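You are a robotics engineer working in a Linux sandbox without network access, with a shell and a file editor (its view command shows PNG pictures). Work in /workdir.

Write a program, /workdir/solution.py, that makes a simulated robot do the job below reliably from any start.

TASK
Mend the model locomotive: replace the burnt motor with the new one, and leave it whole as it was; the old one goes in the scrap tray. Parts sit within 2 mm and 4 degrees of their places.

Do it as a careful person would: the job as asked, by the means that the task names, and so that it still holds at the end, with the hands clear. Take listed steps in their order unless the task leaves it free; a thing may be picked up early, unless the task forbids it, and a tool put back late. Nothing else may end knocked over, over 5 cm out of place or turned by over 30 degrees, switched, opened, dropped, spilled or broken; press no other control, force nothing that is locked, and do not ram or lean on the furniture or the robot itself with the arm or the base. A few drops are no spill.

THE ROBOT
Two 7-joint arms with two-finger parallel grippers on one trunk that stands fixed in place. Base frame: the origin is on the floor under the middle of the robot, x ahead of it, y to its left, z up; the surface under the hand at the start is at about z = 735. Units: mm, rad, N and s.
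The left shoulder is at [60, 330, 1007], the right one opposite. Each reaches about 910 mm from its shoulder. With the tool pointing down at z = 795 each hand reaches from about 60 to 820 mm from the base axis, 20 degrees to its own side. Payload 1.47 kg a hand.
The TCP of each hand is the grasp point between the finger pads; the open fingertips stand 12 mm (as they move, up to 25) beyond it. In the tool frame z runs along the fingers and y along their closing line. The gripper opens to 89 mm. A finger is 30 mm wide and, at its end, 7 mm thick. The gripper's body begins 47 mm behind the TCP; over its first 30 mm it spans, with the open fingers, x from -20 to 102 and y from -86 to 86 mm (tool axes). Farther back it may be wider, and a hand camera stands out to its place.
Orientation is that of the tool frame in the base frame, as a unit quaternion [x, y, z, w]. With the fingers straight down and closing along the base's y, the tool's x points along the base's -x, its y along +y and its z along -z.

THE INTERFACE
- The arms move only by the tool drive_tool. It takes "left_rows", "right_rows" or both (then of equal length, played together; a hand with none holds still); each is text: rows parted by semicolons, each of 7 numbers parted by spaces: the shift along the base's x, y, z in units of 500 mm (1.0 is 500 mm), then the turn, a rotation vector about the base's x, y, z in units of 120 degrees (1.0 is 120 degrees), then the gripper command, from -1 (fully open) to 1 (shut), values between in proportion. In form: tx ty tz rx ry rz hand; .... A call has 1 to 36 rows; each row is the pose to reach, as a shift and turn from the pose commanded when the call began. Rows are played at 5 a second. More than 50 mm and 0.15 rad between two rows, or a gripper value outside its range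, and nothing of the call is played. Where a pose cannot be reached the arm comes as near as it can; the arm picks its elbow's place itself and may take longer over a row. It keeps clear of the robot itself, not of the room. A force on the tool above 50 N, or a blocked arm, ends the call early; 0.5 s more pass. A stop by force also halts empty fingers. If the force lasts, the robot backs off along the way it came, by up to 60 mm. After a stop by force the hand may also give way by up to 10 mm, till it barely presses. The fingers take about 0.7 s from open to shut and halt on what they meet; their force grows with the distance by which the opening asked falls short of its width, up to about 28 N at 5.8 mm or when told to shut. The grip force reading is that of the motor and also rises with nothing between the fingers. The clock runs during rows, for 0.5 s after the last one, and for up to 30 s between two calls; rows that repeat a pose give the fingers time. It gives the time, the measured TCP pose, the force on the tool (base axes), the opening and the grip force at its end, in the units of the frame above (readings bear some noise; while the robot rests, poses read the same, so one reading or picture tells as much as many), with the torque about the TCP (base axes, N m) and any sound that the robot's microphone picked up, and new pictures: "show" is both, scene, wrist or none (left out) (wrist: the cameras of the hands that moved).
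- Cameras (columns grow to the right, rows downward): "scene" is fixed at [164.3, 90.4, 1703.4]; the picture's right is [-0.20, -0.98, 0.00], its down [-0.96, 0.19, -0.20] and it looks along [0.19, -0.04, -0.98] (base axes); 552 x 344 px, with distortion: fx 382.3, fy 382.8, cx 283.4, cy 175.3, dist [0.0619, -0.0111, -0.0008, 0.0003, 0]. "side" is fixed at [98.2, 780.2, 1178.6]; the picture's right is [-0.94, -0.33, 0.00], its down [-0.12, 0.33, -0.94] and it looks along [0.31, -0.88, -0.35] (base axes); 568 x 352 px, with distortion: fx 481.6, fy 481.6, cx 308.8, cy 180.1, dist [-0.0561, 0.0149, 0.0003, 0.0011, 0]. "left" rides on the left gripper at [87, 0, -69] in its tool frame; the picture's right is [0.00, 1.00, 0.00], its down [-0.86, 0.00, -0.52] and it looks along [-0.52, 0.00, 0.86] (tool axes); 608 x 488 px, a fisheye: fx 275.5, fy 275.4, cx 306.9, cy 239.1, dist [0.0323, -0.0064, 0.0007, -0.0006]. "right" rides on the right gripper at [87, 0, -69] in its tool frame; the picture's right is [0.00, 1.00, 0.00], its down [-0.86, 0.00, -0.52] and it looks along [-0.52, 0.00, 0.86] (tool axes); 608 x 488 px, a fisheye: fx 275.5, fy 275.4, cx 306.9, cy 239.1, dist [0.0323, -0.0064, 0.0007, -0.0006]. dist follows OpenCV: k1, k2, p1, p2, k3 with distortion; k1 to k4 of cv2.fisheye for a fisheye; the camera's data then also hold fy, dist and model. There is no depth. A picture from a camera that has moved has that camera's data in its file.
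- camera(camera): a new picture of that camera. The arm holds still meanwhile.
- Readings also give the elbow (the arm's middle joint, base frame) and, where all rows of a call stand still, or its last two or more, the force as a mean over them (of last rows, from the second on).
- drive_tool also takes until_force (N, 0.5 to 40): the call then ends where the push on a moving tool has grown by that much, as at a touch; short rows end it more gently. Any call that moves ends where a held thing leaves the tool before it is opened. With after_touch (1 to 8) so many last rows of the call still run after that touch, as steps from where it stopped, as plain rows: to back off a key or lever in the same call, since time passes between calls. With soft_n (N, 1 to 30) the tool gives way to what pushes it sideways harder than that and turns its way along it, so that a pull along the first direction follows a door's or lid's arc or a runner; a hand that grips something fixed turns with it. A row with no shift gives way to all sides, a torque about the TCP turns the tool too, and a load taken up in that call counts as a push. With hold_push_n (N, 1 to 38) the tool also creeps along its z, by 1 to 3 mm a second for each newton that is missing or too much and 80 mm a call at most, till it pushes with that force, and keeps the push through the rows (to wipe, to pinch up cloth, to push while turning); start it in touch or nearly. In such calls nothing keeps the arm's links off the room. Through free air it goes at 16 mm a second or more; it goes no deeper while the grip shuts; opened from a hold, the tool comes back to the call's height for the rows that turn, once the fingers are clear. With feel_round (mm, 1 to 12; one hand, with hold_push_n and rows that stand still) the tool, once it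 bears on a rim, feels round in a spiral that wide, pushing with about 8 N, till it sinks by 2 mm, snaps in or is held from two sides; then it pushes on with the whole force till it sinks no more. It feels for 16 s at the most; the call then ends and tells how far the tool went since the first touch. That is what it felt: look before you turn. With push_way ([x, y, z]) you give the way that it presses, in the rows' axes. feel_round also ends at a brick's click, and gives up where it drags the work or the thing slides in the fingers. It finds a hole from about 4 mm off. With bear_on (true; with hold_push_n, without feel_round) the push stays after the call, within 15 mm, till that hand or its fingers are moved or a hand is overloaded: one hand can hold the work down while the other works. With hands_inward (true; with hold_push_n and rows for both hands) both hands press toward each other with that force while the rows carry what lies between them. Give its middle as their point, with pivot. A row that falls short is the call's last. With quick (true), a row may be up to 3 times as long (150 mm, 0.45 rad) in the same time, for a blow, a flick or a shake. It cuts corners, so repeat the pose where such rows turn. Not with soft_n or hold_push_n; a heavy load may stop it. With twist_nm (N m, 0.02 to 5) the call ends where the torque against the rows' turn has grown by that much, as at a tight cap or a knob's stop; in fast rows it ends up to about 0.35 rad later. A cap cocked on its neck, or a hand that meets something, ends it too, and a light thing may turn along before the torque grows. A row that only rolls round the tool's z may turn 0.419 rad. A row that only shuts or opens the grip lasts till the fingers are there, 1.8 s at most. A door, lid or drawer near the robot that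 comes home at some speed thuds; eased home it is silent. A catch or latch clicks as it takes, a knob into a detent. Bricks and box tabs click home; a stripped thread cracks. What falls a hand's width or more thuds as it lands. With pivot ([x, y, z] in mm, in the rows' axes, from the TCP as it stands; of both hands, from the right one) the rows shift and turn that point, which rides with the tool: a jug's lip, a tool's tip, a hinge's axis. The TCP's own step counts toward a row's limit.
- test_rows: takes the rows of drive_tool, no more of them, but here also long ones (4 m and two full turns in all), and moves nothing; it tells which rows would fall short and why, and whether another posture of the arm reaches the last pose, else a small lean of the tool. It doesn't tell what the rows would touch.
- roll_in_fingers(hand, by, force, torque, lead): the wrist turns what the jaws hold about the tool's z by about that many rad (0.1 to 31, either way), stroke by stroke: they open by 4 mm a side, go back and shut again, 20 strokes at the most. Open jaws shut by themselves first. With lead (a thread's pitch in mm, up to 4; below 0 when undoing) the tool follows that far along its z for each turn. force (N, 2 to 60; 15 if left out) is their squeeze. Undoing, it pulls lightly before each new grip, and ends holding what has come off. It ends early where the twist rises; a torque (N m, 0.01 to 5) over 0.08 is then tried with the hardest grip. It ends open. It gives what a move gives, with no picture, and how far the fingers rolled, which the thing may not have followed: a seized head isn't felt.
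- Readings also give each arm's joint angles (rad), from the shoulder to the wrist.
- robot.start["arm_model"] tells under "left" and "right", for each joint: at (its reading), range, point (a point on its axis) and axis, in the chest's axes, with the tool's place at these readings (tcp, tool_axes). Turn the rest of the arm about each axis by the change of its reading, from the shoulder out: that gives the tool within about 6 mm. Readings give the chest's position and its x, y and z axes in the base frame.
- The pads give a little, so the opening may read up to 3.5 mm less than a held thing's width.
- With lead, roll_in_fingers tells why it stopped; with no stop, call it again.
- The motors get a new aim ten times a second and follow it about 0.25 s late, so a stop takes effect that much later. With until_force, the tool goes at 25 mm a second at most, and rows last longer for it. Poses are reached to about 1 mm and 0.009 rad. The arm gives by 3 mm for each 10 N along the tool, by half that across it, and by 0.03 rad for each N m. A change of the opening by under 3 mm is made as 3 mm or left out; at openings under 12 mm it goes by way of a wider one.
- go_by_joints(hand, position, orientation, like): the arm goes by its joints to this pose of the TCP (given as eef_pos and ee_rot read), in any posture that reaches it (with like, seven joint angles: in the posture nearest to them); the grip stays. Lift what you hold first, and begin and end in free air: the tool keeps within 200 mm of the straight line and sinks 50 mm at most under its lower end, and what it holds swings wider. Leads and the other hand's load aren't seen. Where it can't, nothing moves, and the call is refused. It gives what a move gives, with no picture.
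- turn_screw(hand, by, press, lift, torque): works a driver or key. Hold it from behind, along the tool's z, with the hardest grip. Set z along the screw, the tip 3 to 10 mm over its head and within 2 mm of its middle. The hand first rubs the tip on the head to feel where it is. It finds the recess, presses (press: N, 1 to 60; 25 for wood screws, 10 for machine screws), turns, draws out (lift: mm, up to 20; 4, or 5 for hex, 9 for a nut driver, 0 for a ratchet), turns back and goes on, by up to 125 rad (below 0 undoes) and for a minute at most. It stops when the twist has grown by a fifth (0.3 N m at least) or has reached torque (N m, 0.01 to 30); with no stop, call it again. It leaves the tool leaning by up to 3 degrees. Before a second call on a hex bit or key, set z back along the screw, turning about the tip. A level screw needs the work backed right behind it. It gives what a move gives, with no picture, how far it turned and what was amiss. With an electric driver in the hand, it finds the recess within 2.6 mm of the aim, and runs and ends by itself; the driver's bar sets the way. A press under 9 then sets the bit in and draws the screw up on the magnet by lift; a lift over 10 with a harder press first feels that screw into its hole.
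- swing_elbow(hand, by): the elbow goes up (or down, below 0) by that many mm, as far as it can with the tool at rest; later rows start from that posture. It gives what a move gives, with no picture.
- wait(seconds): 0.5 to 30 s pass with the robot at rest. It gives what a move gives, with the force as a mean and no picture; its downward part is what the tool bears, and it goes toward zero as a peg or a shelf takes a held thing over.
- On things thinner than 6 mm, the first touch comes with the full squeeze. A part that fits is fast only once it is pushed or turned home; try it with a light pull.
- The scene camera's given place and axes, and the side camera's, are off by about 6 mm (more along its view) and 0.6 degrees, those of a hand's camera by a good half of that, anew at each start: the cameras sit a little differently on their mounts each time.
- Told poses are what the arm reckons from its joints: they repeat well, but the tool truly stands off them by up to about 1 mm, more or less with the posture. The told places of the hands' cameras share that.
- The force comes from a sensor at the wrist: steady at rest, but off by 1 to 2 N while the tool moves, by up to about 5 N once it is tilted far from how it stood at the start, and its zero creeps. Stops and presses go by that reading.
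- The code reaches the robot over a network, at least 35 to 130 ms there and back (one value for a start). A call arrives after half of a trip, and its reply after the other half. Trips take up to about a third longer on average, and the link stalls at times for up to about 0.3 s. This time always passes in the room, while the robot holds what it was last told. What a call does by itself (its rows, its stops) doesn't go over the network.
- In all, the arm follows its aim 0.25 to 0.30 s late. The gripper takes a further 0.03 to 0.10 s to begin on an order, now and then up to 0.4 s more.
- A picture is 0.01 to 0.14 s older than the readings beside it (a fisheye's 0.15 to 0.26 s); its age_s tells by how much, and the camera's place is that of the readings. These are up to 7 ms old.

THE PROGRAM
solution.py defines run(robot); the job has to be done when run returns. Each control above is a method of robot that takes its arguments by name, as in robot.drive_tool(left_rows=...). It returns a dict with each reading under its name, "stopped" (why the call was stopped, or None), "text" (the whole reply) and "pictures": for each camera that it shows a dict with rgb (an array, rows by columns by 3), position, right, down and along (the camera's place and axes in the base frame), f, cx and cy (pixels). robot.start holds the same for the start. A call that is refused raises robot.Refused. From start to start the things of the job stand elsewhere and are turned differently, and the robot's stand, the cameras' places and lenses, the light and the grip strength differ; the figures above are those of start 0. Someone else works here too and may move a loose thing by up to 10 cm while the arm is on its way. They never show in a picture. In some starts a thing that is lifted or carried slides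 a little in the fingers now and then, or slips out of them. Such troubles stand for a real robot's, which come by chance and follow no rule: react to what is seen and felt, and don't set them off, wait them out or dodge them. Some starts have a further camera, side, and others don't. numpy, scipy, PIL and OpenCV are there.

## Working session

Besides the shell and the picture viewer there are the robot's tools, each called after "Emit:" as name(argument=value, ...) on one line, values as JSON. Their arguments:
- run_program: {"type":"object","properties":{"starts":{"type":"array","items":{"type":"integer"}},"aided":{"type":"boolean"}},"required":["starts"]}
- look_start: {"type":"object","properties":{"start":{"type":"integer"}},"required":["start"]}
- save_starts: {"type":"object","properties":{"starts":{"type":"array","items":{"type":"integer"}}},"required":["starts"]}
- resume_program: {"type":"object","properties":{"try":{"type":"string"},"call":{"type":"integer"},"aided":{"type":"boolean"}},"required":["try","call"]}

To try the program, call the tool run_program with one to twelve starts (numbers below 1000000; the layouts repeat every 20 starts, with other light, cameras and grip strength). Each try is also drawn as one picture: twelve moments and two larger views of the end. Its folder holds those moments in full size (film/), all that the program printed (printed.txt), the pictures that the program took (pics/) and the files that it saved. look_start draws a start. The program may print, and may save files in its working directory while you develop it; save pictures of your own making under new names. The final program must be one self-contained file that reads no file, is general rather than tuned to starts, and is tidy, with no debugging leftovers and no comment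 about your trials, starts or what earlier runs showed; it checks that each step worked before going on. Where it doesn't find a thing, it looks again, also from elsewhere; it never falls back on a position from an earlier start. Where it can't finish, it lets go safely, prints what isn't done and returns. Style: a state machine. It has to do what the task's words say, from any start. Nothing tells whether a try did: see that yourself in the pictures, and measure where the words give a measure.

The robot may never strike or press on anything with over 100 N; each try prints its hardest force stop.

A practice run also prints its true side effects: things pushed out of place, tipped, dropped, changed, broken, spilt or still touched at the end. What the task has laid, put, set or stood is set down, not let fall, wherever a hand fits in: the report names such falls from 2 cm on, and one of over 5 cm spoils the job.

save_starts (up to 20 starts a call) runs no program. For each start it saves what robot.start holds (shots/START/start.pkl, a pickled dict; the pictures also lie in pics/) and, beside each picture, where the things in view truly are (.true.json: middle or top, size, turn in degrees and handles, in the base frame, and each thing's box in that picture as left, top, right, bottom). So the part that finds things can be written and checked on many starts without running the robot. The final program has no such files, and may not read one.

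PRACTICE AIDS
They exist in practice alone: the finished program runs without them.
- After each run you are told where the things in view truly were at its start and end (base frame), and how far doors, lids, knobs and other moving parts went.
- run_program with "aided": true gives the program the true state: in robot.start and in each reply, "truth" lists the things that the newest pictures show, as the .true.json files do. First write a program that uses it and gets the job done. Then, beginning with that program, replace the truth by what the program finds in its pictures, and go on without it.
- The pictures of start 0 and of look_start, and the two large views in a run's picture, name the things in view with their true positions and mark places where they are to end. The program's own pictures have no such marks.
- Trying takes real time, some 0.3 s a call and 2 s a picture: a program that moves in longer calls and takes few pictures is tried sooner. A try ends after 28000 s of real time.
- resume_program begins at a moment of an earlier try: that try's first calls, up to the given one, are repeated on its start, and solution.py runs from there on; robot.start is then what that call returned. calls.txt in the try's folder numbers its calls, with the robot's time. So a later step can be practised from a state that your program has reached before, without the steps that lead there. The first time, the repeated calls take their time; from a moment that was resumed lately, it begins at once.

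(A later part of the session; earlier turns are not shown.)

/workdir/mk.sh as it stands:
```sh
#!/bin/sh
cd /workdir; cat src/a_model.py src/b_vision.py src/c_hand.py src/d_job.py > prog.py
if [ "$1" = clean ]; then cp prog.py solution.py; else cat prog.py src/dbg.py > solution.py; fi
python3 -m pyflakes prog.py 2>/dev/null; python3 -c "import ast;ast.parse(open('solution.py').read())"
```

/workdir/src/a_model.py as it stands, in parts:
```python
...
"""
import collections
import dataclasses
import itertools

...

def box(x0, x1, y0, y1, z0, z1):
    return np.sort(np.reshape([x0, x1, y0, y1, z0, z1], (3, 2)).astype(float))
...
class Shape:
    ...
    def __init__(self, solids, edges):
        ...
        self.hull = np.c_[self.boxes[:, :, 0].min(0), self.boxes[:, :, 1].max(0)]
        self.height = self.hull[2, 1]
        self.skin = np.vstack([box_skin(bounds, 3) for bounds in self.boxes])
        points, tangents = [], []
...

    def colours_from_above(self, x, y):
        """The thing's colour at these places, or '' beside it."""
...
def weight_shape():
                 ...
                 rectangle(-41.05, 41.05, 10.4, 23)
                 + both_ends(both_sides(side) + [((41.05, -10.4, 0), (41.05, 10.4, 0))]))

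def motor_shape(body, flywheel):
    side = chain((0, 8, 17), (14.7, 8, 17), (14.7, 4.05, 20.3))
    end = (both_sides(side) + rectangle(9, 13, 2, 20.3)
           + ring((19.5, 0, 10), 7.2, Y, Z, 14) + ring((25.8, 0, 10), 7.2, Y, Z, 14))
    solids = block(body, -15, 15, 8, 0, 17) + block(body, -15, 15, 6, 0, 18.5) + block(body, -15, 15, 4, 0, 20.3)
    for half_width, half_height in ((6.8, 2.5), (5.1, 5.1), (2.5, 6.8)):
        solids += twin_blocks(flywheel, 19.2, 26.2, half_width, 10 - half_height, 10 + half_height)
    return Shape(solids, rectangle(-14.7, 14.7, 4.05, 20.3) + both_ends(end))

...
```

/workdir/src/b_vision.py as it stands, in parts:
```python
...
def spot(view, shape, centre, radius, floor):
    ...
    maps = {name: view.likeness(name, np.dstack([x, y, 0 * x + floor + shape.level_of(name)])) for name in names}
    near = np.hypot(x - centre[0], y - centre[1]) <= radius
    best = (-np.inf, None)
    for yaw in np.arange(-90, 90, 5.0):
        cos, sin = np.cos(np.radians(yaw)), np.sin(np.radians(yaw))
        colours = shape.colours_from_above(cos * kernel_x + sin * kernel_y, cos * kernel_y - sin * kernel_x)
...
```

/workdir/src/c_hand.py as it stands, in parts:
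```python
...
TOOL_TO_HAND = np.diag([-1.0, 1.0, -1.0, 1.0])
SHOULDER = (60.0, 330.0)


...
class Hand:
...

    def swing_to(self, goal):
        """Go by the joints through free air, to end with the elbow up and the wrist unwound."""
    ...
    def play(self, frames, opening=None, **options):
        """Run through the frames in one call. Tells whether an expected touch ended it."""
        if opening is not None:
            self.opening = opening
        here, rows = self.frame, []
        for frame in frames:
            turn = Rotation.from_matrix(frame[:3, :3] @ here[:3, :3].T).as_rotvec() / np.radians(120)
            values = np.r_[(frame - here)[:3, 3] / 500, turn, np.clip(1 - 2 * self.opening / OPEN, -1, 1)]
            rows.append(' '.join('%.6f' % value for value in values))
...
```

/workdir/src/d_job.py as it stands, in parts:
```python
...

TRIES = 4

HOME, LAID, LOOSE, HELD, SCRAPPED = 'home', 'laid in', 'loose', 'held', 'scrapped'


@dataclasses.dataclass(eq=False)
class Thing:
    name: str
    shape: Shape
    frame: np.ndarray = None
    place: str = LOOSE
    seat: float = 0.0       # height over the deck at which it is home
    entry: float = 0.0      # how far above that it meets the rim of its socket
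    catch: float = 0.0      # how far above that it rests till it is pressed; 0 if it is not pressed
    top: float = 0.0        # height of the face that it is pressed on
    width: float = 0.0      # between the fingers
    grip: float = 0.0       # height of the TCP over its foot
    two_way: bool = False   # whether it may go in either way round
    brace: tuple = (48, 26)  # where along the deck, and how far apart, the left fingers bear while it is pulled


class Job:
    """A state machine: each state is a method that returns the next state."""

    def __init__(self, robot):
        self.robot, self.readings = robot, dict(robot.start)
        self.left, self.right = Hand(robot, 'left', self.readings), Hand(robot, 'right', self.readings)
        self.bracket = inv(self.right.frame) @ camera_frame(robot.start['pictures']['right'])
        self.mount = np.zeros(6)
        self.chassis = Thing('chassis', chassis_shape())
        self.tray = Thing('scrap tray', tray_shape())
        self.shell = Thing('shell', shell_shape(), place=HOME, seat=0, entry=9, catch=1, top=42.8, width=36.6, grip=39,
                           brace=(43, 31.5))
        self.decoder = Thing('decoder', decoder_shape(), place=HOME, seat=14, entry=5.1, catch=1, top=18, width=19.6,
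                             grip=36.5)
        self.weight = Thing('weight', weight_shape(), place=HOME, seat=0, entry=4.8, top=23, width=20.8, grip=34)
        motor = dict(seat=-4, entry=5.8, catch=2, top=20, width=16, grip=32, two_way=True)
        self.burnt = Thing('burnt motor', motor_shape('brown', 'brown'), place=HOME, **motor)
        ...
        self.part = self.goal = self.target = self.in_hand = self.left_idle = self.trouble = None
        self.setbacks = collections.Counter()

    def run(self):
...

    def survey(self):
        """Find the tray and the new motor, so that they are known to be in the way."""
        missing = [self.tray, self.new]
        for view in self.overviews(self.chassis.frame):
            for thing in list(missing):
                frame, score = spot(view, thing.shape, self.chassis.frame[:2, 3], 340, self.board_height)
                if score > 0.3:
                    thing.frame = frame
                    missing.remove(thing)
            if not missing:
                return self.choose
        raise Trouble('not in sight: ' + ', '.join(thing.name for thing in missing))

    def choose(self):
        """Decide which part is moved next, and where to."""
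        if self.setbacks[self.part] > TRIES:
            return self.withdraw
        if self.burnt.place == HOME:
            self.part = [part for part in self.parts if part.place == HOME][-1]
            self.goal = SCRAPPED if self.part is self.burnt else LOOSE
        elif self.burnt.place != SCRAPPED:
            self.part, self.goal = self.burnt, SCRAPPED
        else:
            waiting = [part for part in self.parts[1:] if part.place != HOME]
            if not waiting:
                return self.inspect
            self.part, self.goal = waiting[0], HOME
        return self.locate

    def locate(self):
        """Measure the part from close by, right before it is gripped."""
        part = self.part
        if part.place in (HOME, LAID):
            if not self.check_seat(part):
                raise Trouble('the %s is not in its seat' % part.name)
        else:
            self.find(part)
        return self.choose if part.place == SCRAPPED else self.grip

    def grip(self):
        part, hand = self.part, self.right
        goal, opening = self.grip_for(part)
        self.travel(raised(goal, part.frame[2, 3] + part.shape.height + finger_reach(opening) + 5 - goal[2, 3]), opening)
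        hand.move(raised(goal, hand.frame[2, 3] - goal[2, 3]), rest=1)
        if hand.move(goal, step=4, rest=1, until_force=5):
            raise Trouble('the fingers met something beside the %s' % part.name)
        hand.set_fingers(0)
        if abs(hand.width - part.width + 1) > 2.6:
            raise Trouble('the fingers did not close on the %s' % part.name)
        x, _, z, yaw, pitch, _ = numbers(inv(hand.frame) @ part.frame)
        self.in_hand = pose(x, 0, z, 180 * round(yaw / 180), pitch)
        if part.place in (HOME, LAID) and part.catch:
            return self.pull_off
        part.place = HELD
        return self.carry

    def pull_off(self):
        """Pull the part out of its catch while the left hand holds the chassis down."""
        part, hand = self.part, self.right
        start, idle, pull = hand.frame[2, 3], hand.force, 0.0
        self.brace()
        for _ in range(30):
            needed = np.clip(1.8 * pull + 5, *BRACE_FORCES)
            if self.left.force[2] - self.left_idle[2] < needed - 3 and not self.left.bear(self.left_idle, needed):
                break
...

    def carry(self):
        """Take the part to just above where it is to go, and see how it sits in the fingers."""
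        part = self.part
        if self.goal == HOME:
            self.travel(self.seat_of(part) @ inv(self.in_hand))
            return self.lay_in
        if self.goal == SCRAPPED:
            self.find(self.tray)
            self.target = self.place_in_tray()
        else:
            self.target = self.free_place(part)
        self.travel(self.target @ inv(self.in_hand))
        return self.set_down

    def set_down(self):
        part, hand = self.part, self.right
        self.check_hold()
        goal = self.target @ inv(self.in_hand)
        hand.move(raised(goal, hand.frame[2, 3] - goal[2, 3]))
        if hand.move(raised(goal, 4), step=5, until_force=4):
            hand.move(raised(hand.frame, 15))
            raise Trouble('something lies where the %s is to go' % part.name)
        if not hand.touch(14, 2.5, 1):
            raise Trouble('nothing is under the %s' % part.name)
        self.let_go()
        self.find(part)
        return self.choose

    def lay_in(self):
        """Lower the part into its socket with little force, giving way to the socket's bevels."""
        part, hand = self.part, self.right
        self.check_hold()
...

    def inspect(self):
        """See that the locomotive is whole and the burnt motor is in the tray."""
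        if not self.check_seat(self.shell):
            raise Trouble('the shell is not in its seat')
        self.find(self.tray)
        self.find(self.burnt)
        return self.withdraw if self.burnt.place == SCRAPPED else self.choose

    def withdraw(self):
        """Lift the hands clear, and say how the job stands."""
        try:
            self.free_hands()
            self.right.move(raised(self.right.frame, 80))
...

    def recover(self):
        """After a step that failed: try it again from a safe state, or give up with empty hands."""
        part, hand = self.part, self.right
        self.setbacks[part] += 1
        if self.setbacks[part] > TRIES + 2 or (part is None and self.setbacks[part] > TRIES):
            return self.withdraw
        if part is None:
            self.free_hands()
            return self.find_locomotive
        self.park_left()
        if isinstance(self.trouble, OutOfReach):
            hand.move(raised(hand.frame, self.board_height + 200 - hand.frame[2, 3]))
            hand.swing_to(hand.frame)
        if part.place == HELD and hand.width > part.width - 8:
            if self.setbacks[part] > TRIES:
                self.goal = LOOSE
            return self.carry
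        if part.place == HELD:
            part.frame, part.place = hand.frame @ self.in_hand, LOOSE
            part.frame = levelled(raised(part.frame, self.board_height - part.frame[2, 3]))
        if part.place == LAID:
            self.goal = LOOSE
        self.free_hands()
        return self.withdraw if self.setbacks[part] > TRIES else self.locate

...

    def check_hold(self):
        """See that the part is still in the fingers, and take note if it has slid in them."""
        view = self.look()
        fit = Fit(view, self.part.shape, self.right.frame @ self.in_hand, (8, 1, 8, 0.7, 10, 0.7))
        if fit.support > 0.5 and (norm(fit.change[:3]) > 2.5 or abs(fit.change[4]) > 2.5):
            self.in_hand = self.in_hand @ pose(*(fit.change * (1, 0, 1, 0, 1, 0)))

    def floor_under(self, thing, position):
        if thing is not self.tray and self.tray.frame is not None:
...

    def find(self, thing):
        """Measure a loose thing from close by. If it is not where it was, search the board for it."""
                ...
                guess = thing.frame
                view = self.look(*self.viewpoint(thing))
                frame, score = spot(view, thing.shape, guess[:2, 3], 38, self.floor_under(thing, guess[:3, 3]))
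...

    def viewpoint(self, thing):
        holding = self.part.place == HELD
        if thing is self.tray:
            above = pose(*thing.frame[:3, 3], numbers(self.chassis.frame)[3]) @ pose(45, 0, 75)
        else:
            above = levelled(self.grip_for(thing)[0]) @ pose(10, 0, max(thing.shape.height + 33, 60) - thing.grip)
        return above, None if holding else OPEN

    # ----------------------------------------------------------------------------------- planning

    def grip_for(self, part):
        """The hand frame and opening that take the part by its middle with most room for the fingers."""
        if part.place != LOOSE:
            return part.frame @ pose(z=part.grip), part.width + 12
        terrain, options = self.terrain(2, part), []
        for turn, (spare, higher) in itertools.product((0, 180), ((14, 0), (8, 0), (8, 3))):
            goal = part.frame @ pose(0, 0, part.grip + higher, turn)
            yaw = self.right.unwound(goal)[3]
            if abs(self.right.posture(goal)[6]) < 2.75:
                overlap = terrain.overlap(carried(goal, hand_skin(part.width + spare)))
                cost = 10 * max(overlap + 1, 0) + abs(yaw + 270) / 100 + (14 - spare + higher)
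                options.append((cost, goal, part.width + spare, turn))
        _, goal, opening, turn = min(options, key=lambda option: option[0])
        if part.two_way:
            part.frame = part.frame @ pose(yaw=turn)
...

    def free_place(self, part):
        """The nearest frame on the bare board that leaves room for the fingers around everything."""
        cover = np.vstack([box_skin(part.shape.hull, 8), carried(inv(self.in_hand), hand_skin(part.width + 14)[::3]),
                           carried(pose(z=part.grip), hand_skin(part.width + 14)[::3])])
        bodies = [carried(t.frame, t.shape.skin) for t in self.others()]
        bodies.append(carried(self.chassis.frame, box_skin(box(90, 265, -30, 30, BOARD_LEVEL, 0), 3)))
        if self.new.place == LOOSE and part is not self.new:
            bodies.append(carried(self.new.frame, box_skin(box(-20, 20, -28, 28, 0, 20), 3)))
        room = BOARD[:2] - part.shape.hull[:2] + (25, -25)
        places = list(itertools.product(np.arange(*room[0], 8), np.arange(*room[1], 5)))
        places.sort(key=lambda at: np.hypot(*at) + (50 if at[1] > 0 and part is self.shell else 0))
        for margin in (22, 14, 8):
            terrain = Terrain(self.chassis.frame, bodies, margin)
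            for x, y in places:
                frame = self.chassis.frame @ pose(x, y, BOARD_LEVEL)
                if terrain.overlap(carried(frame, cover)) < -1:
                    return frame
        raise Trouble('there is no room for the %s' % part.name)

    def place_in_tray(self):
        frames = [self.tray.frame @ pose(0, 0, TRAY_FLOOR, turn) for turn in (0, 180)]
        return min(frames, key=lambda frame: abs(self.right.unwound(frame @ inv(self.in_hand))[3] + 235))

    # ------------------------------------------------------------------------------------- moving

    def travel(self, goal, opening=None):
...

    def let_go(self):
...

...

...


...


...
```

View /workdir/m.png

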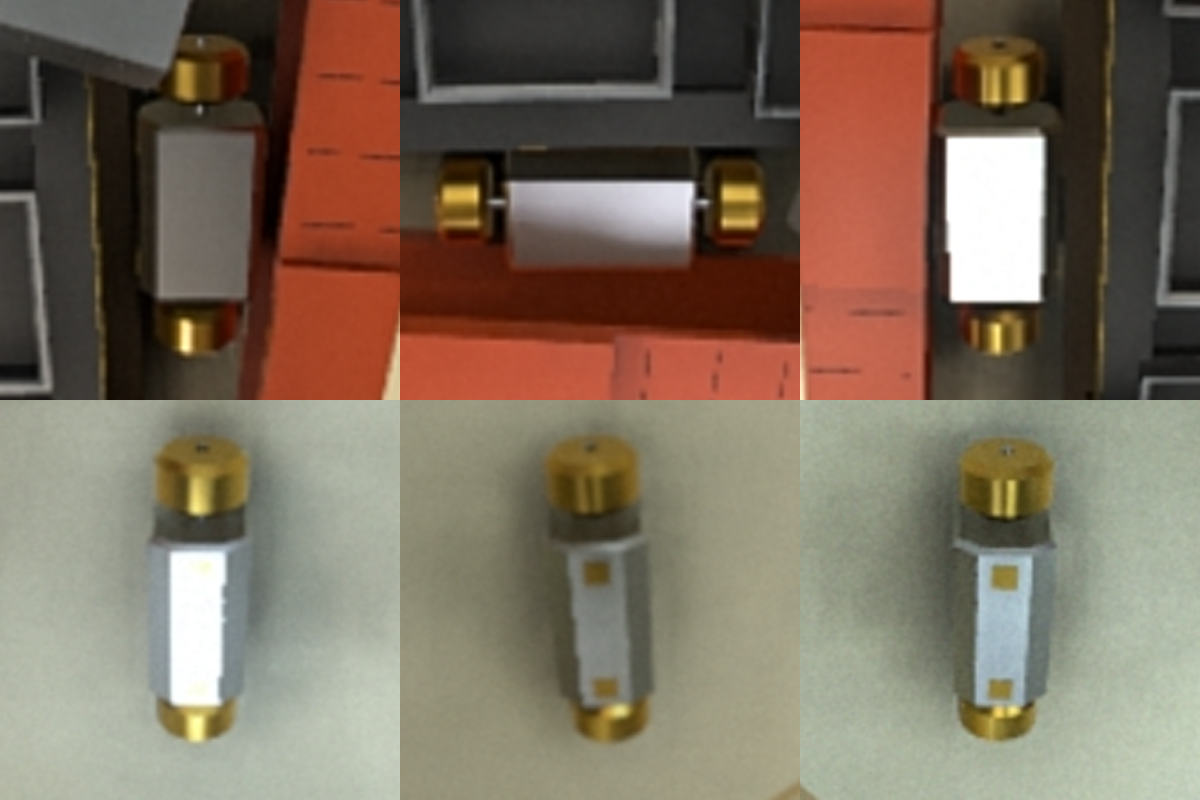

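```bash
cd /workdir && mkdir -p old && cp -r src old/src_030
python3 - <<'E'
import re
def sub(f,a,b,n=1):
    s=open(f).read(); assert s.count(a)>=1,(f,a); 
    if n==1: assert s.count(a)==1,(f,a,s.count(a))
    open(f,'w').write(s.replace(a,b))
A='src/a_model.py'
sub(A,'''def box(x0''','''def spun(frame, point, angle):
    """The frame turned about a line along its x through one of its points."""
    return frame @ pose(*point, roll=angle) @ pose(*-np.asarray(point))


def quarters(frame):
    """By how many quarter turns a frame is rolled about its x, from -2 to 2."""
    return round(numbers(frame)[5] / 90)


def facing(frame, like):
    """The frame, or the same turned end for end, whichever points more as like does."""
    return frame if frame[:3, 0] @ like[:3, 0] >= 0 else frame @ pose(yaw=180)


def box(x0''')
sub(A,'''        self.height = self.hull[2, 1]
''','''        self.height, self.length, self.middle = self.hull[2, 1], np.ptp(self.hull[0]), self.hull.mean(1)
''')
sub(A,'''    def colours_from_above(''','''    def resting(self, frame, floor):
        """The frame raised or lowered till the thing just touches the floor."""
        return raised(frame, floor - carried(frame, self.skin)[:, 2].min())

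    def lying(self, place, roll):
        """The thing's frame when it lies, rolled by this angle, with its middle over a level frame."""
        return self.resting(place @ pose(roll=roll) @ pose(*-self.middle), place[2, 3])

    def colours_from_above(''')
sub(A,'''both_ends(both_sides(side) + [((41.05, -10.4, 0), (41.05, 10.4, 0))]))''',
'''both_ends(both_sides(side) + [((x, -10.4, 0), (x, 10.4, 0)) for x in (31.3, 41.05)]))''')
sub(A,'''    side = chain((0, 8, 17), (14.7, 8, 17), (14.7, 4.05, 20.3))
''','''    side = (chain((0, 8, 17), (14.7, 8, 17), (14.7, 4.05, 20.3))
            + chain((0, 8, 3), (14.7, 8, 3), (14.7, 4.05, 0)))
''')
sub(A,'''block(body, -15, 15, 8, 0, 17) + block(body, -15, 15, 6, 0, 18.5)''','''block(body, -15, 15, 8, 3, 17) + block(body, -15, 15, 6, 1.5, 18.5)''')
sub(A,'''rectangle(-14.7, 14.7, 4.05, 20.3) + both_ends(end))''','''rectangle(-14.7, 14.7, 4.05, 20.3) + rectangle(-14.7, 14.7, 4.05, 0) + both_ends(end))''')
C='src/c_hand.py'
sub(C,'''    def swing_to(self''','''    def reaches(self, frame):
        """Roughly whether the arm gets to a frame with some of the wrist's turn to spare."""
        wrist = carried(frame, (0, 0, WRIST))[:2] * (1, self.mirror)
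        return abs(self.posture(frame)[6]) < 2.75 and norm(wrist - SHOULDER) < ARM_LENGTH

    @property
    def wound_up(self):
        """Whether wide turns of the hand have twisted the upper arm far from its usual posture."""
        return abs(self.readings[self.side + '_joint angles'][2]) > 0.9

    def swing_to(self''')
sub(C,'SHOULDER = (60.0, 330.0)\n','SHOULDER, ARM_LENGTH, WRIST = (60.0, 330.0), 700.0, 300.0\n')
sub(C,'''        if opening is not None:
            self.opening = opening
''','''        if opening is not None:
            self.opening = min(opening, OPEN)
''')
sub(C,'''np.clip(1 - 2 * self.opening / OPEN, -1, 1)]''','''1 - 2 * self.opening / OPEN]''')

D='src/d_job.py'
sub(D,'''def facing(frame, like):
    """The frame, or the same turned end for end, whichever points more as like does."""
    return frame if frame[:3, 0] @ like[:3, 0] >= 0 else frame @ pose(yaw=180)


''','')
sub(D,'''TRIES = 4

HOME, LAID, LOOSE, HELD, SCRAPPED = 'home', 'laid in', 'loose', 'held', 'scrapped'
''','''# A part that has fallen over is taken by its ends, and rolled as the hand swings between two leans.
TURNING_LEANS = (-20.0, 62.0)

TRIES, GRIPS = 4, 14

HOME, LAID, LOOSE, HELD, SCRAPPED, TURNED = 'home', 'laid in', 'loose', 'held', 'scrapped', 'turned'
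''')
sub(D,'''    place: str = LOOSE
''','''    place: str = LOOSE
    askew: bool = False     # whether it may lie anywhere and any way up, as after a fall
''')
sub(D,'''        self.setbacks = collections.Counter()
''','''        self.setbacks, self.grips = collections.Counter(), collections.Counter()
''')
s=open(D).read()
def replace_method(s,name,new):
    m=re.search(r'    def %s\(self.*?(?=\n    (def |@|# -{5})|\n\n\ndef )'%name,s,re.S); assert m,name
    return s[:m.start()]+new.strip('\n')+'\n'+s[m.end():]
s=replace_method(s,'survey','''
    def survey(self):
        """See where the tray and the loose parts lie, so that they are known to be in the way."""
        missing = [self.tray] + [part for part in self.parts if part.place == LOOSE and not part.askew]
        for view in self.overviews(self.chassis.frame):
            for thing in list(missing):
                frame = self.spot_on_board(view, thing)
                if frame is not None:
                    missing.remove(thing)
                    if thing.frame is None or norm((frame - thing.frame)[:2, 3]) > 12:
                        thing.frame = frame
            if not missing:
                break
        for thing in missing:
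            if thing.frame is None:
                raise Trouble('the %s is not in sight' % thing.name)
        return self.choose
''')
s=replace_method(s,'choose','''
    def choose(self):
        """Decide which part is moved next, and where to."""
        if self.part and self.part.place == HELD:
            return self.carry
        if self.setbacks[self.part] > TRIES or self.grips[self.part] > GRIPS:
            return self.withdraw
        if self.right.wound_up:
            self.unwind()
        for self.part in self.parts:
            if self.part.askew:
                return self.search
            if self.part.place == LAID:
                self.goal = LOOSE
                return self.locate
        if self.burnt.place == HOME:
            self.part = [part for part in self.parts if part.place == HOME][-1]
            self.goal = SCRAPPED if self.part is self.burnt else LOOSE
        elif self.burnt.place != SCRAPPED:
            self.part, self.goal = self.burnt, SCRAPPED
        else:
            waiting = [part for part in self.parts[1:] if part.place != HOME]
            if not waiting:
                return self.inspect
            self.part, self.goal = waiting[0], HOME
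        return self.locate
''')
s=replace_method(s,'locate','''
    def locate(self):
        """Measure the part from close by, right before it is gripped."""
        part = self.part
        if part.place in (HOME, LAID):
            if not self.check_seat(part):
                raise Trouble('the %s is not in its seat' % part.name)
            return self.grip
        self.find(part)
        part.askew = part.place == LOOSE and self.loose_grip(part).overlap > 0
        return self.choose if part.askew or part.place == SCRAPPED else self.grip

    def search(self):
        """See how a part lies that has fallen or is hemmed in, and decide how it is put right."""
        part = self.part
        self.find_askew(part)
        middle, rolled = carried(part.frame, part.shape.middle), quarters(part.frame) != 0
        floor = self.floor_under(part, middle)
        flat = abs(numbers(part.frame)[4]) < 5 and abs(middle[2] - floor - part.shape.middle[2]) < 5
        if part is self.burnt:
            if floor > self.board_height and flat:
                part.place, part.askew = SCRAPPED, False
            self.goal = SCRAPPED
        elif rolled and part.shape.length > OPEN - 5:
            print('The %s has fallen over, and is too long to be turned in the fingers.' % part.name)
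            return self.withdraw
        elif rolled:
            self.goal = TURNED if flat and floor == self.board_height and self.room_to_turn(part) else LOOSE
        else:
            part.askew = False
            part.askew = not flat or tilt(part.frame) > 8 or self.loose_grip(part).overlap > -1
            self.goal = LOOSE
        return self.grip if part.askew else self.choose
''')
s=replace_method(s,'grip','''
    def grip(self):
        """Lower the open fingers around the part, and close them."""
        part, hand = self.part, self.right
        self.grips[part] += 1
        if part.place != LOOSE:
            grip = Grip(part.frame @ pose(z=part.grip), part.width, part.width + 12)
        else:
            grip = self.turning_grip(part.shape, part.frame) if self.goal == TURNED else self.loose_grip(part)
        tips = carried(grip.frame, hand_skin(grip.opening))[:, 2].min()
        self.travel(raised(grip.frame, carried(part.frame, part.shape.skin)[:, 2].max() + 5 - tips), grip.opening)
        hand.move(raised(grip.frame, hand.frame[2, 3] - grip.frame[2, 3]), rest=1)
        if hand.move(grip.frame, step=4, rest=1, until_force=5):
            raise Trouble('the fingers met something beside the %s' % part.name)
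        hand.set_fingers(0)
        if hand.width < 3 or abs(hand.width - grip.width + 1) > (8 if part.askew else 2.6):
            raise Trouble('the fingers did not close on the %s' % part.name)
        self.in_hand = squared(inv(hand.frame) @ part.frame, part.shape, grip)
        if part.two_way and not part.askew:
            self.in_hand = facing(self.in_hand, pose())
        if part.place in (HOME, LAID) and part.catch:
            return self.pull_off
        part.place = HELD
        return self.carry
''')
s=replace_method(s,'carry','''
    def carry(self):
        """Take the part to just above where it is to go."""
        part = self.part
        if self.goal == HOME:
            self.travel(self.seat_of(part) @ inv(self.in_hand))
            return self.lay_in
        if self.goal == SCRAPPED:
            self.find(self.tray)
            self.target = self.place_in_tray()
        elif self.goal == TURNED:
            self.target = self.turned(part.shape, part.frame)
        else:
            self.target = self.free_place(part)
        self.travel(self.target @ inv(self.in_hand))
        return self.set_down
''')
s=replace_method(s,'set_down','''
    def set_down(self):
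        """Lower the part till it stands on the board or in the tray, and let it go."""
        part, hand = self.part, self.right
        self.check_hold()
        goal, doubt = self.target @ inv(self.in_hand), 10 if part.askew else 4
        hand.move(raised(goal, hand.frame[2, 3] - goal[2, 3]))
        if hand.move(raised(goal, doubt), step=5, until_force=4):
            hand.move(raised(hand.frame, 15))
            raise Trouble('something lies where the %s is to go' % part.name)
        if not hand.touch(2 * doubt + 6, 2.5, 1):
            raise Trouble('nothing is under the %s' % part.name)
        self.let_go()
        if not part.askew:
            self.find(part)
        return self.choose
''')
s=replace_method(s,'inspect','''
    def inspect(self):
        """See that the locomotive is whole and the burnt motor is in the tray."""
        self.part = self.shell
        if not self.check_seat(self.shell):
            self.shell.place = LAID
            raise Trouble('the shell is not in its seat')
        self.part = self.burnt
        self.find(self.tray)
        self.find(self.burnt)
        return self.withdraw if self.burnt.place == SCRAPPED else self.choose
''')
s=replace_method(s,'recover','''
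    def recover(self):
        """After a step that failed: get to a safe state and look around, or give up with empty hands."""
        part, hand = self.part, self.right
        self.setbacks[part] += 1
        if self.setbacks[part] > TRIES + (2 if part else 0):
            return self.withdraw
        if part and part.place == HELD and hand.width > 3:
            self.park_left()
            if self.setbacks[part] > TRIES:
                self.goal = LOOSE
        else:
            if part and part.place == HELD:
                part.frame = levelled(hand.frame @ self.in_hand)
                part.frame[2, 3] = self.board_height
            if part and part.place not in (HOME, LAID):
                part.place, part.askew = LOOSE, True
            self.free_hands()
        if part is None:
            return self.find_locomotive
        if hand.wound_up or isinstance(self.trouble, OutOfReach):
            self.unwind()
        return self.survey
''')
s=replace_method(s,'check_hold','''
    def check_hold(self):
        """Take note if the part has slid in the fingers."""
        if not self.part.askew:
            fit = Fit(self.look(), self.part.shape, self.right.frame @ self.in_hand, (8, 1, 8, 0.7, 10, 0.7))
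            if fit.support > 0.5 and (norm(fit.change[:3]) > 2.5 or abs(fit.change[4]) > 2.5):
                self.in_hand = self.in_hand @ pose(*(fit.change * (1, 0, 1, 0, 1, 0)))
''')
s=s.replace('''    def find(self, thing):''','''    def spot_on_board(self, view, thing):
        """The rough frame of an upright thing in an overview, or None."""
        frame, score = spot(view, thing.shape, self.chassis.frame[:2, 3], 340, self.board_height, self.before_leaflet)
        if score > 0.3:
            return frame if thing.frame is None else facing(frame, thing.frame)

    def before_leaflet(self, points):
        return carried(inv(self.chassis.frame), points)[..., 1] > LEAFLET_FOOT

    def find(self, thing):''')
s=s.replace('''                frame, score = spot(view, thing.shape, self.chassis.frame[:2, 3], 340, self.board_height)
                if score > 0.2:
                    yield facing(frame, thing.frame)
''','''                frame = self.spot_on_board(view, thing)
                if frame is not None:
                    yield frame
''')
s=replace_method(s,'viewpoint','''
    def viewpoint(self, thing):
        holding = self.part.place == HELD
        if thing is self.tray:
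            above = pose(*thing.frame[:3, 3], numbers(self.chassis.frame)[3]) @ pose(45, 0, 75)
        else:
            above = pose(*thing.frame[:3, 3], numbers(self.loose_grip(thing).frame)[3])
            above = above @ pose(10, 0, max(thing.shape.height + 33, 60))
        return above, None if holding else OPEN

    def glances(self, part):
        """Close views of a part from along its length and from its sides, as far as there is room."""
        hand, terrain, views = self.right, self.terrain(5), []
        yaw = min(numbers(part.frame)[3] + np.array([0, 180]), key=lambda yaw: abs(hand.unwound(pose(yaw=yaw))[3] + 200))
        over = pose(*carried(part.frame, part.shape.middle), yaw)
        for x, y in ((65, 90), (-25, 0), (65, -90), (105, 0), (15, -60), (15, 60)):
            goal = over @ pose(x, y, 65)
            if len(views) < 4 and hand.reaches(goal) and terrain.overlap(carried(goal, hand_skin(OPEN))) < 40:
                views.append(self.look(goal, OPEN))
        return views

    def find_askew(self, part):
        raise NotImplementedError
''')
s=replace_method(s,'grip_for','''
    def loose_grip(self, part):
        """The grip from above that leaves most room for the fingers."""
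        if part.askew:
            over = pose(*carried(part.frame, part.shape.middle), numbers(part.frame)[3])
            choices = [(grip_across(over @ pose(yaw=turn) @ pose(along, 0, higher - 4), part, spare),
                        higher + abs(along) / 4 + (3 if turn % 180 else 0) - spare / 2)
                       for turn, along, higher, spare
                       in itertools.product((0, 90, 180, 270), (0, -7, 7, -14, 14), (0, 3, 6), (20, 14, 8))]
        else:
            choices = [(Grip(part.frame @ pose(0, 0, part.grip + higher, turn), part.width, part.width + spare),
                        higher - spare)
                       for turn, (spare, higher) in itertools.product((0, 180), ((14, 0), (8, 0), (8, 3)))]
        terrain, hand, rated = self.terrain(2, part), self.right, []
        for grip, cost in choices:
            if grip.width < OPEN - 5:
                grip.overlap = terrain.overlap(carried(grip.frame, hand_skin(grip.opening)))
                cost += 10 * max(grip.overlap + 1, 0) + abs(hand.unwound(grip.frame)[3] + 270) / 100
                rated.append((cost + (0 if hand.reaches(grip.frame) else 500), grip))
        return min(rated, key=lambda choice: choice[0])[1]

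    def turning_leans(self, frame):
        """The hand's yaw, and its leans before and after it rolls a part that lies so toward upright."""
        across = facing(levelled(frame) @ pose(yaw=90), self.chassis.frame @ pose(yaw=180))
        return numbers(across)[3], TURNING_LEANS[::1 if across[:3, 0] @ frame[:3, 2] < 0.5 else -1]

    def turning_grip(self, shape, frame):
        """The grip by the ends, with the fingers' lowest corners just clear of the board."""
        yaw, (lean, _) = self.turning_leans(frame)
        middle, angle, depth = carried(frame, shape.middle), np.radians(lean), 2.0
        aside = 15 * np.sign(lean) - (middle[2] - self.board_height - 1.5 - depth * np.cos(angle)) / np.sin(angle)
        hand = pose(*middle, yaw, lean) @ pose(-aside, 0, finger_reach(shape.length) - depth)
        return Grip(hand, shape.length, min(shape.length + 16, OPEN))

    def turned(self, shape, frame):
        """The frame of a part that lies so, after the hand has swung from one lean to the other."""
        yaw, (before, after) = self.turning_leans(frame)
        axle = pose(*carried(frame, shape.middle), yaw)
        return shape.resting(axle @ pose(pitch=after - before) @ inv(axle) @ frame, self.board_height)

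    def turning_sweep(self, shape, frame):
        """Points of the hand as it takes a part that lies so, and as it lets it go again."""
        grip = self.turning_grip(shape, frame)
        points = carried(grip.frame, hand_skin(grip.opening)[::3])
        return np.vstack([points, carried(self.turned(shape, frame) @ inv(frame), points)])

    def room_to_turn(self, part):
        crosswise = abs(part.frame[:3, 0] @ self.chassis.frame[:3, 0]) < 0.3
        return crosswise and self.terrain(4, part).overlap(self.turning_sweep(part.shape, part.frame)) < -2
''')
s=replace_method(s,'free_place','''
    def free_place(self, part):
        """The nearest frame on the bare board that leaves room for the fingers around everything.

        A part that has fallen over is laid crosswise, with room for the hand to turn it.
        """
        shape, floor = part.shape, raised(self.chassis.frame, BOARD_LEVEL)
        roll = 90 * quarters(part.frame) if part.askew else 0
        yaws = (90, -90) if roll else (0, 180) if part.two_way else (0,)
        lying = self.handiest([shape.lying(floor @ pose(yaw=yaw), roll) for yaw in yaws])
        fingers = hand_skin(self.right.width + 14)[::3]
        cover = np.vstack([carried(lying, box_skin(shape.hull, 8)), carried(lying @ inv(self.in_hand), fingers),
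                           carried(levelled(lying) @ pose(z=part.grip), hand_skin(part.width + 14)[::3])])
        if roll:
            cover = np.vstack([cover, self.turning_sweep(shape, lying)])
        bodies = [carried(t.frame, t.shape.skin) for t in self.others()]
        bodies.append(carried(self.chassis.frame, box_skin(box(90, 265, -30, 30, BOARD_LEVEL, 0), 3)))
        if self.new.place == LOOSE and part is not self.new:
            bodies.append(carried(self.new.frame, box_skin(box(-20, 20, -28, 28, 0, 20), 3)))
        room = BOARD[:2] - shape.hull[[1, 0] if roll else [0, 1]] + (25, -25)
        places = list(itertools.product(np.arange(*room[0], 8), np.arange(*room[1], 5)))
        places.sort(key=lambda at: np.hypot(*at) + (50 if at[1] > 0 and part is self.shell else 0))
        for margin in (22, 14, 8):
            terrain = Terrain(self.chassis.frame, bodies, margin)
            for place in places:
                shift = floor[:3, :2] @ place
                if terrain.overlap(cover + shift) < -1:
                    return pose(*shift) @ lying
        raise Trouble('there is no room for the %s' % part.name)
''')
s=replace_method(s,'place_in_tray','''
    def place_in_tray(self):
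        part = self.part
        roll = 90 * quarters(part.frame)
        return self.handiest([part.shape.lying(self.tray.frame @ pose(0, 0, TRAY_FLOOR, yaw), roll) for yaw in (0, 180)])

    def handiest(self, frames):
        """Of these frames for the held part, the one that suits the wrist best."""
        return min(frames, key=lambda frame: abs(self.right.unwound(frame @ inv(self.in_hand))[3] + 220))
''')
s=s.replace('''        headroom = self.shell.shape.height + 5 if norm((goal - hand.frame)[:2, 3]) > 25 else 10
''','''        tips = (0, 0, -finger_reach(0))
        headroom = self.shell.shape.height + 5 if norm((carried(goal, tips) - carried(hand.frame, tips))[:2]) > 25 else 10
''')
s=replace_method(s,'let_go','''
    def let_go(self):
        part, hand = self.part, self.right
        part.frame, part.place = hand.frame @ self.in_hand, LOOSE
        if not part.askew:
            part.frame = levelled(part.frame)
        hand.set_fingers(hand.width + 11)
        hand.move(raised(hand.frame, part.shape.height + 8), step=12)

    def unwind(self):
        """Bring the right arm back to its usual posture, high over the board."""
        hand, high = self.right, self.chassis.frame @ pose(-80, 70, 230)
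        with contextlib.suppress(OutOfReach):
            hand.move(raised(hand.frame, high[2, 3] - 50 - hand.frame[2, 3]))
            hand.move(pose(*high[:3, 3], *numbers(hand.frame)[3:]))
        hand.swing_to(high)
''')
s=s.replace('''        hand.set_fingers(min(OPEN, hand.width + 11))''','''        hand.set_fingers(hand.width + 11)''')
s=s.replace('''        hand.move(raised(hand.frame, 35), step=12)
''','''        if hand.frame[2, 3] < TABLE_HEIGHT + 160:
            hand.move(raised(hand.frame, 35), step=12)
''')
s=s.replace('''class Job:
''','''@dataclasses.dataclass
class Grip:
    frame: np.ndarray       # of the hand
    width: float            # of what is between the fingers
    opening: float
    overlap: float = 0.0    # how far the open hand reaches into other things; below 0, its room to spare


def between_fingers(points, tips):
    """From where to where along the closing line points, given in the hand's frame, lie between the fingers."""
    inside = points[(abs(points[:, 0]) < 16) & (points[:, 2] > tips), 1]
    return (inside.min(), inside.max()) if len(inside) > 10 else (-OPEN, OPEN)


def grip_across(tips, part, spare):
    """The grip that has its fingertips at this frame, moved along the closing line to the part's middle."""
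    first, last = between_fingers(carried(inv(tips) @ part.frame, part.shape.skin), 0)
    width = last - first
    return Grip(tips @ pose(0, (first + last) / 2, finger_reach(width)), width, min(width + spare, OPEN))


def squared(in_hand, shape, grip):
    """A part's frame in the hand, once the closing fingers have squared and centred it."""
    axis = abs(in_hand[1, :3]).argmax()
    swing = pose(*carried(in_hand, shape.middle))
    swing[:3, :3] = Rotation.align_vectors([Y], [in_hand[:3, axis] * np.sign(in_hand[1, axis])])[0].as_matrix()
    in_hand = swing @ pose(*-swing[:3, 3]) @ in_hand
    return pose(y=-np.mean(between_fingers(carried(in_hand, shape.skin), -finger_reach(grip.width)))) @ in_hand


class Job:
''')
open(D,'w').write(s)
sub(A,'import collections\n','import collections\nimport contextlib\n')
B='src/b_vision.py'
sub(B,'def spot(view, shape, centre, radius, floor):','def spot(view, shape, centre, radius, floor, allowed=None):')
sub(B,'''    near = np.hypot(x - centre[0], y - centre[1]) <= radius
''','''    near = np.hypot(x - centre[0], y - centre[1]) <= radius
    if allowed:
        near &= allowed(np.dstack([x, y, 0 * x + floor]))
''')
G='src/dbg.py'
sub(G,'''def spot(view, shape, centre, radius, floor):
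    f, s = _spot(view, shape, centre, radius, floor)''','''def spot(view, shape, centre, radius, floor, allowed=None):
    f, s = _spot(view, shape, centre, radius, floor, allowed)''')
sub(G,"choose locate grip","choose locate search grip")
E
./mk.sh; python3 -c "import scipy;print(scipy.__version__)"; grep -h "SPOT.*r340" runs/02[78]_start*/log.txt | awk '{print $3,$NF}' | sort | awk '{a[$1]=a[$1]" "$2} END{for(k in a)print k,a[k]}'
```

```text
1.16.1
h18  0.65
h20  0.39 0.55 0.56 0.58 0.59 0.62 0.64 0.67 0.70 0.71 0.72 0.72 0.74 0.77 0.79 0.80 0.91 0.92
h23  1.00
h43  0.72 0.84
h25  0.74 0.78 0.79 0.80 0.80 0.81 0.81 0.81 0.86 0.89 0.90 0.91 0.92 0.92 0.93
```

```bash
cd /workdir && cat > src/drop.py <<'E'

# ---- drop hook: lets go of a part at a random moment of a carry, DROPS[name] times
import random as _rnd
_R = {'on': False}
def _truth(j, part):
    nm = {'weight': 'bridge'}.get(part.name, part.name.split()[0])
    return next((t for t in j.readings.get('truth') or [] if nm in t['name'] and 'centre' in t), None)
_carry = Job.carry
def _dcarry(self):
    if 'rng' not in _R: _R['rng'] = _rnd.Random(str(self.robot.start['right_joint angles']) + SEED)
    p = self.part
    _R['on'] = DROPS.get(p.name, 0) > 0 and (not p.askew or p is self.burnt) and (self.goal != LOOSE or DROPS[p.name] % 2 == 0 or p is self.shell)
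    to = self.tray.frame if self.goal == SCRAPPED else self.chassis.frame
    _R['left'] = _R['rng'].uniform(15, 45 + max(norm((to - self.right.frame)[:2, 3]) * (0.6 if self.goal == SCRAPPED else 1), 60))
    try: return _carry(self)
    finally: _R['on'] = False
_dcarry.__name__ = 'carry'; Job.carry = _dcarry
_play2 = Hand.play
def _drop_play(self, frames, opening=None, **o):
    if _R['on'] and self.side == 'right':
        last = self.frame
        for k, f in enumerate(frames):
            _R['left'] -= norm((f - last)[:3, 3]); last = f
            if _R['left'] < 0:
                _R['on'] = False; here, rows, w = self.frame, [], self.width
                for j, g in enumerate(frames[:k + 4] + [frames[:k + 4][-1]] * 3):
                    turn = Rotation.from_matrix(g[:3, :3] @ here[:3, :3].T).as_rotvec() / np.radians(120)
                    rows.append(' '.join('%.6f' % v for v in np.r_[(g - here)[:3, 3] / 500, turn, 1 if j < k else 1 - 2 * (w + 10) / OPEN]))
                self.readings.update(self.robot.drive_tool(right_rows=';'.join(rows))); _J['n'] += 1
                j = _J['job']; DROPS[j.part.name] -= 1; j.setbacks.clear(); j.grips.clear(); here = self.frame
                _play2(self, [raised(here, 25)] * 2 + [raised(here, 50)] * 2, w + 10)
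                _play2(self, [self.frame] * 4, 0, show='both')
                t = _truth(j, j.part)
                _p('DROP', j.part.name, j.goal, 'at', t and (carried(inv(j.chassis.frame), t['centre']), 'yaw', t.get('yaw'), 'tilt', t.get('tilt')), 'call', _J['n'])
                raise Trouble('the right hand was stopped: the held thing left the tool (hook)')
    return _play2(self, frames, opening, **o)
Hand.play = _drop_play
E
cat > src/fed.py <<'E'

# ---- the finder fed from the truth; takes the pictures that the real one would
def _fed(self, part):
    first, t = _J['v'] + 1, None
    g = self.overviews(self.chassis.frame)
    for _ in range(3):
        next(g); t = _truth(self, part) or t
    if t is None: raise Trouble('not in the truth')
    def frame(t):
        tl = t['tilt']; k = round(tl / 90); pitch = 0
        f = pose(*t['centre'], t['yaw'], pitch, 90 * k) @ pose(*-part.shape.middle)
        f = facing(f, part.frame)
        if k == 1 and part.frame[:3, 2] @ f[:3, 2] < -0.5: f = spun(f, part.shape.middle, 180)
        return f
    guess = part.frame
    f = frame(t); part.frame = pose(*np.random.uniform(-5, 5, 3)) @ f
    self.glances(part); t = _truth(self, part) or t
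    _p('SAMPLE', part.name, first, _J['v'], t, 'call', _J['n'], 'guess', numbers(guess).round(1).tolist())
    part.frame = guess; part.frame = frame(t)
Job.find_askew = _fed
E
cat > dr.sh <<'E'
#!/bin/sh
# dr.sh "{'new motor':3}" seed [fed] : solution.py with the drop hook
cd /workdir; ./mk.sh; echo "DROPS = $1; SEED = '$2'" >> solution.py; cat src/drop.py >> solution.py
[ "$3" = fed ] && cat src/fed.py >> solution.py; true
E
./dr.sh "{'new motor':3,'burnt motor':2}" a fed
cat > ev.sh <<'E'
#!/bin/sh
# ev.sh NNN : drops, samples, troubles
for d in /workdir/runs/$1_start*; do echo "== $(basename $d) $(tail -1 $d/printed.txt | cut -c1-110)"; grep -E "^(DROP|SAMPLE|TROUBLE|FOUND)" $d/log.txt | grep -v "(hook)" | sed -E "s/'name': '[a-z ]*', //; s/'size': \[[^]]*\], //; s/\.0//g; s/'//g; s/guess.*//" | cut -c1-${2:-150}; done
E
chmod +x ev.sh
```

```text
(no output)
```

Emit:
run_program(starts=[60,61], aided=true)

```text
start 60: the program ran to its end; ended at 634 s after 349 calls; force stops 0; side effects: none; picture: runs/031_start60/film.png
truly, at the start (base frame, mm): new motor middle [389.0, -29.0, 754.0], turned -175.0 degrees; locomotive shell middle [450.0, 15.0, 790.0], turned -90.0 degrees; scrap tray top [335.0, 180.0, 748.0], turned -90.0 degrees; scrap tray middle [335.0, 180.0, 756.0], turned -90.0 degrees; locomotive chassis middle [450.0, 15.0, 770.0], turned -90.0 degrees; locomotive leaflet middle [667.0, 15.0, 877.0], turned -90.0 degrees; cream project board middle [510.0, 15.0, 749.0], turned -90.0 degrees; blue lead middle [540.0, 421.0, 737.0]
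truly, at the end (base frame, mm): new motor middle [384.0, -30.0, 754.0], turned -175.0 degrees; bridge weight middle [384.0, -127.0, 755.0], turned -91.0 degrees; decoder board middle [325.0, 35.0, 753.0], turned -90.0 degrees; locomotive shell middle [516.0, -134.0, 765.0], turned -90.0 degrees; burnt motor middle [321.0, -85.0, 754.0], turned -92.0 degrees; scrap tray top [335.0, 181.0, 748.0], turned -90.0 degrees; blue lead middle [540.0, 421.0, 737.0]; locomotive chassis middle [331.0, 210.0, 774.0], turned -94.0 degrees; yellow lead middle [625.0, 421.0, 737.0]; cream project board middle [510.0, 15.0, 749.0], turned -90.0 degrees; scrap tray middle [335.0, 181.0, 756.0], turned -90.0 degrees; blue plug middle [520.0, 574.0, 741.0], turned 180.0 degrees; blue plug middle [560.0, 574.0, 741.0], turned -180.0 degrees; yellow plug middle [605.0, 574.0, 741.0], turned -180.0 degrees; yellow plug middle [645.0, 574.0, 741.0], turned 180.0 degrees; locomotive leaflet middle [667.0, 15.0, 877.0], turned -90.0 degrees
carry: the right hand was stopped: the held thing left the tool (hook)
carry: the right hand was stopped: the held thing left the tool (hook)
carry: the scrap tray is not to be found
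carry: the scrap tray is not to be found
carry: the scrap tray is not to be found
carry: the scrap tray is not to be found
Not done: the new motor is not in place; the weight is not in place; the decoder is not in place; the shell is not in place; the burnt motor is not in the scrap tray

start 61: the program ran to its end; ended at 1040 s after 674 calls; force stops 0; side effects: none; picture: runs/031_start61/film.png
truly, at the start (base frame, mm): new motor middle [343.0, -204.0, 754.0], turned -172.0 degrees; locomotive shell middle [400.0, -35.0, 790.0], turned -90.0 degrees; scrap tray top [295.0, -42.0, 748.0], turned 119.0 degrees; locomotive leaflet middle [617.0, -35.0, 877.0], turned -90.0 degrees; locomotive chassis middle [400.0, -35.0, 770.0], turned -90.0 degrees; cream project board middle [460.0, -35.0, 749.0], turned -90.0 degrees; scrap tray middle [295.0, -42.0, 756.0], turned 119.0 degrees; blue lead middle [490.0, 371.0, 737.0]; yellow lead middle [575.0, 371.0, 737.0]
truly, at the end (base frame, mm): new motor middle [400.0, -36.0, 775.0], turned -89.0 degrees; locomotive shell middle [400.0, -36.0, 790.0], turned -89.0 degrees; burnt motor middle [309.0, -18.0, 756.0], turned -85.0 degrees; scrap tray top [295.0, -40.0, 748.0], turned 118.0 degrees; scrap tray middle [295.0, -40.0, 756.0], turned 118.0 degrees; locomotive chassis middle [400.0, -36.0, 770.0], turned -89.0 degrees; blue lead middle [490.0, 371.0, 737.0]; cream project board middle [460.0, -35.0, 749.0], turned -90.0 degrees; yellow lead middle [575.0, 371.0, 737.0]; locomotive leaflet middle [617.0, -35.0, 877.0], turned -90.0 degrees; blue plug middle [470.0, 525.0, 741.0], turned -180.0 degrees; blue plug middle [510.0, 525.0, 741.0], turned -180.0 degrees; yellow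 plug middle [555.0, 525.0, 741.0], turned -180.0 degrees; yellow plug middle [595.0, 525.0, 741.0], turned -180.0 degrees
carry: the right hand was stopped: the held thing left the tool (hook)
carry: the right hand was stopped: the held thing left the tool (hook)
carry: the right hand was stopped: the held thing left the tool (hook)
carry: the right hand was stopped: the held thing left the tool (hook)
The locomotive is mended.
```

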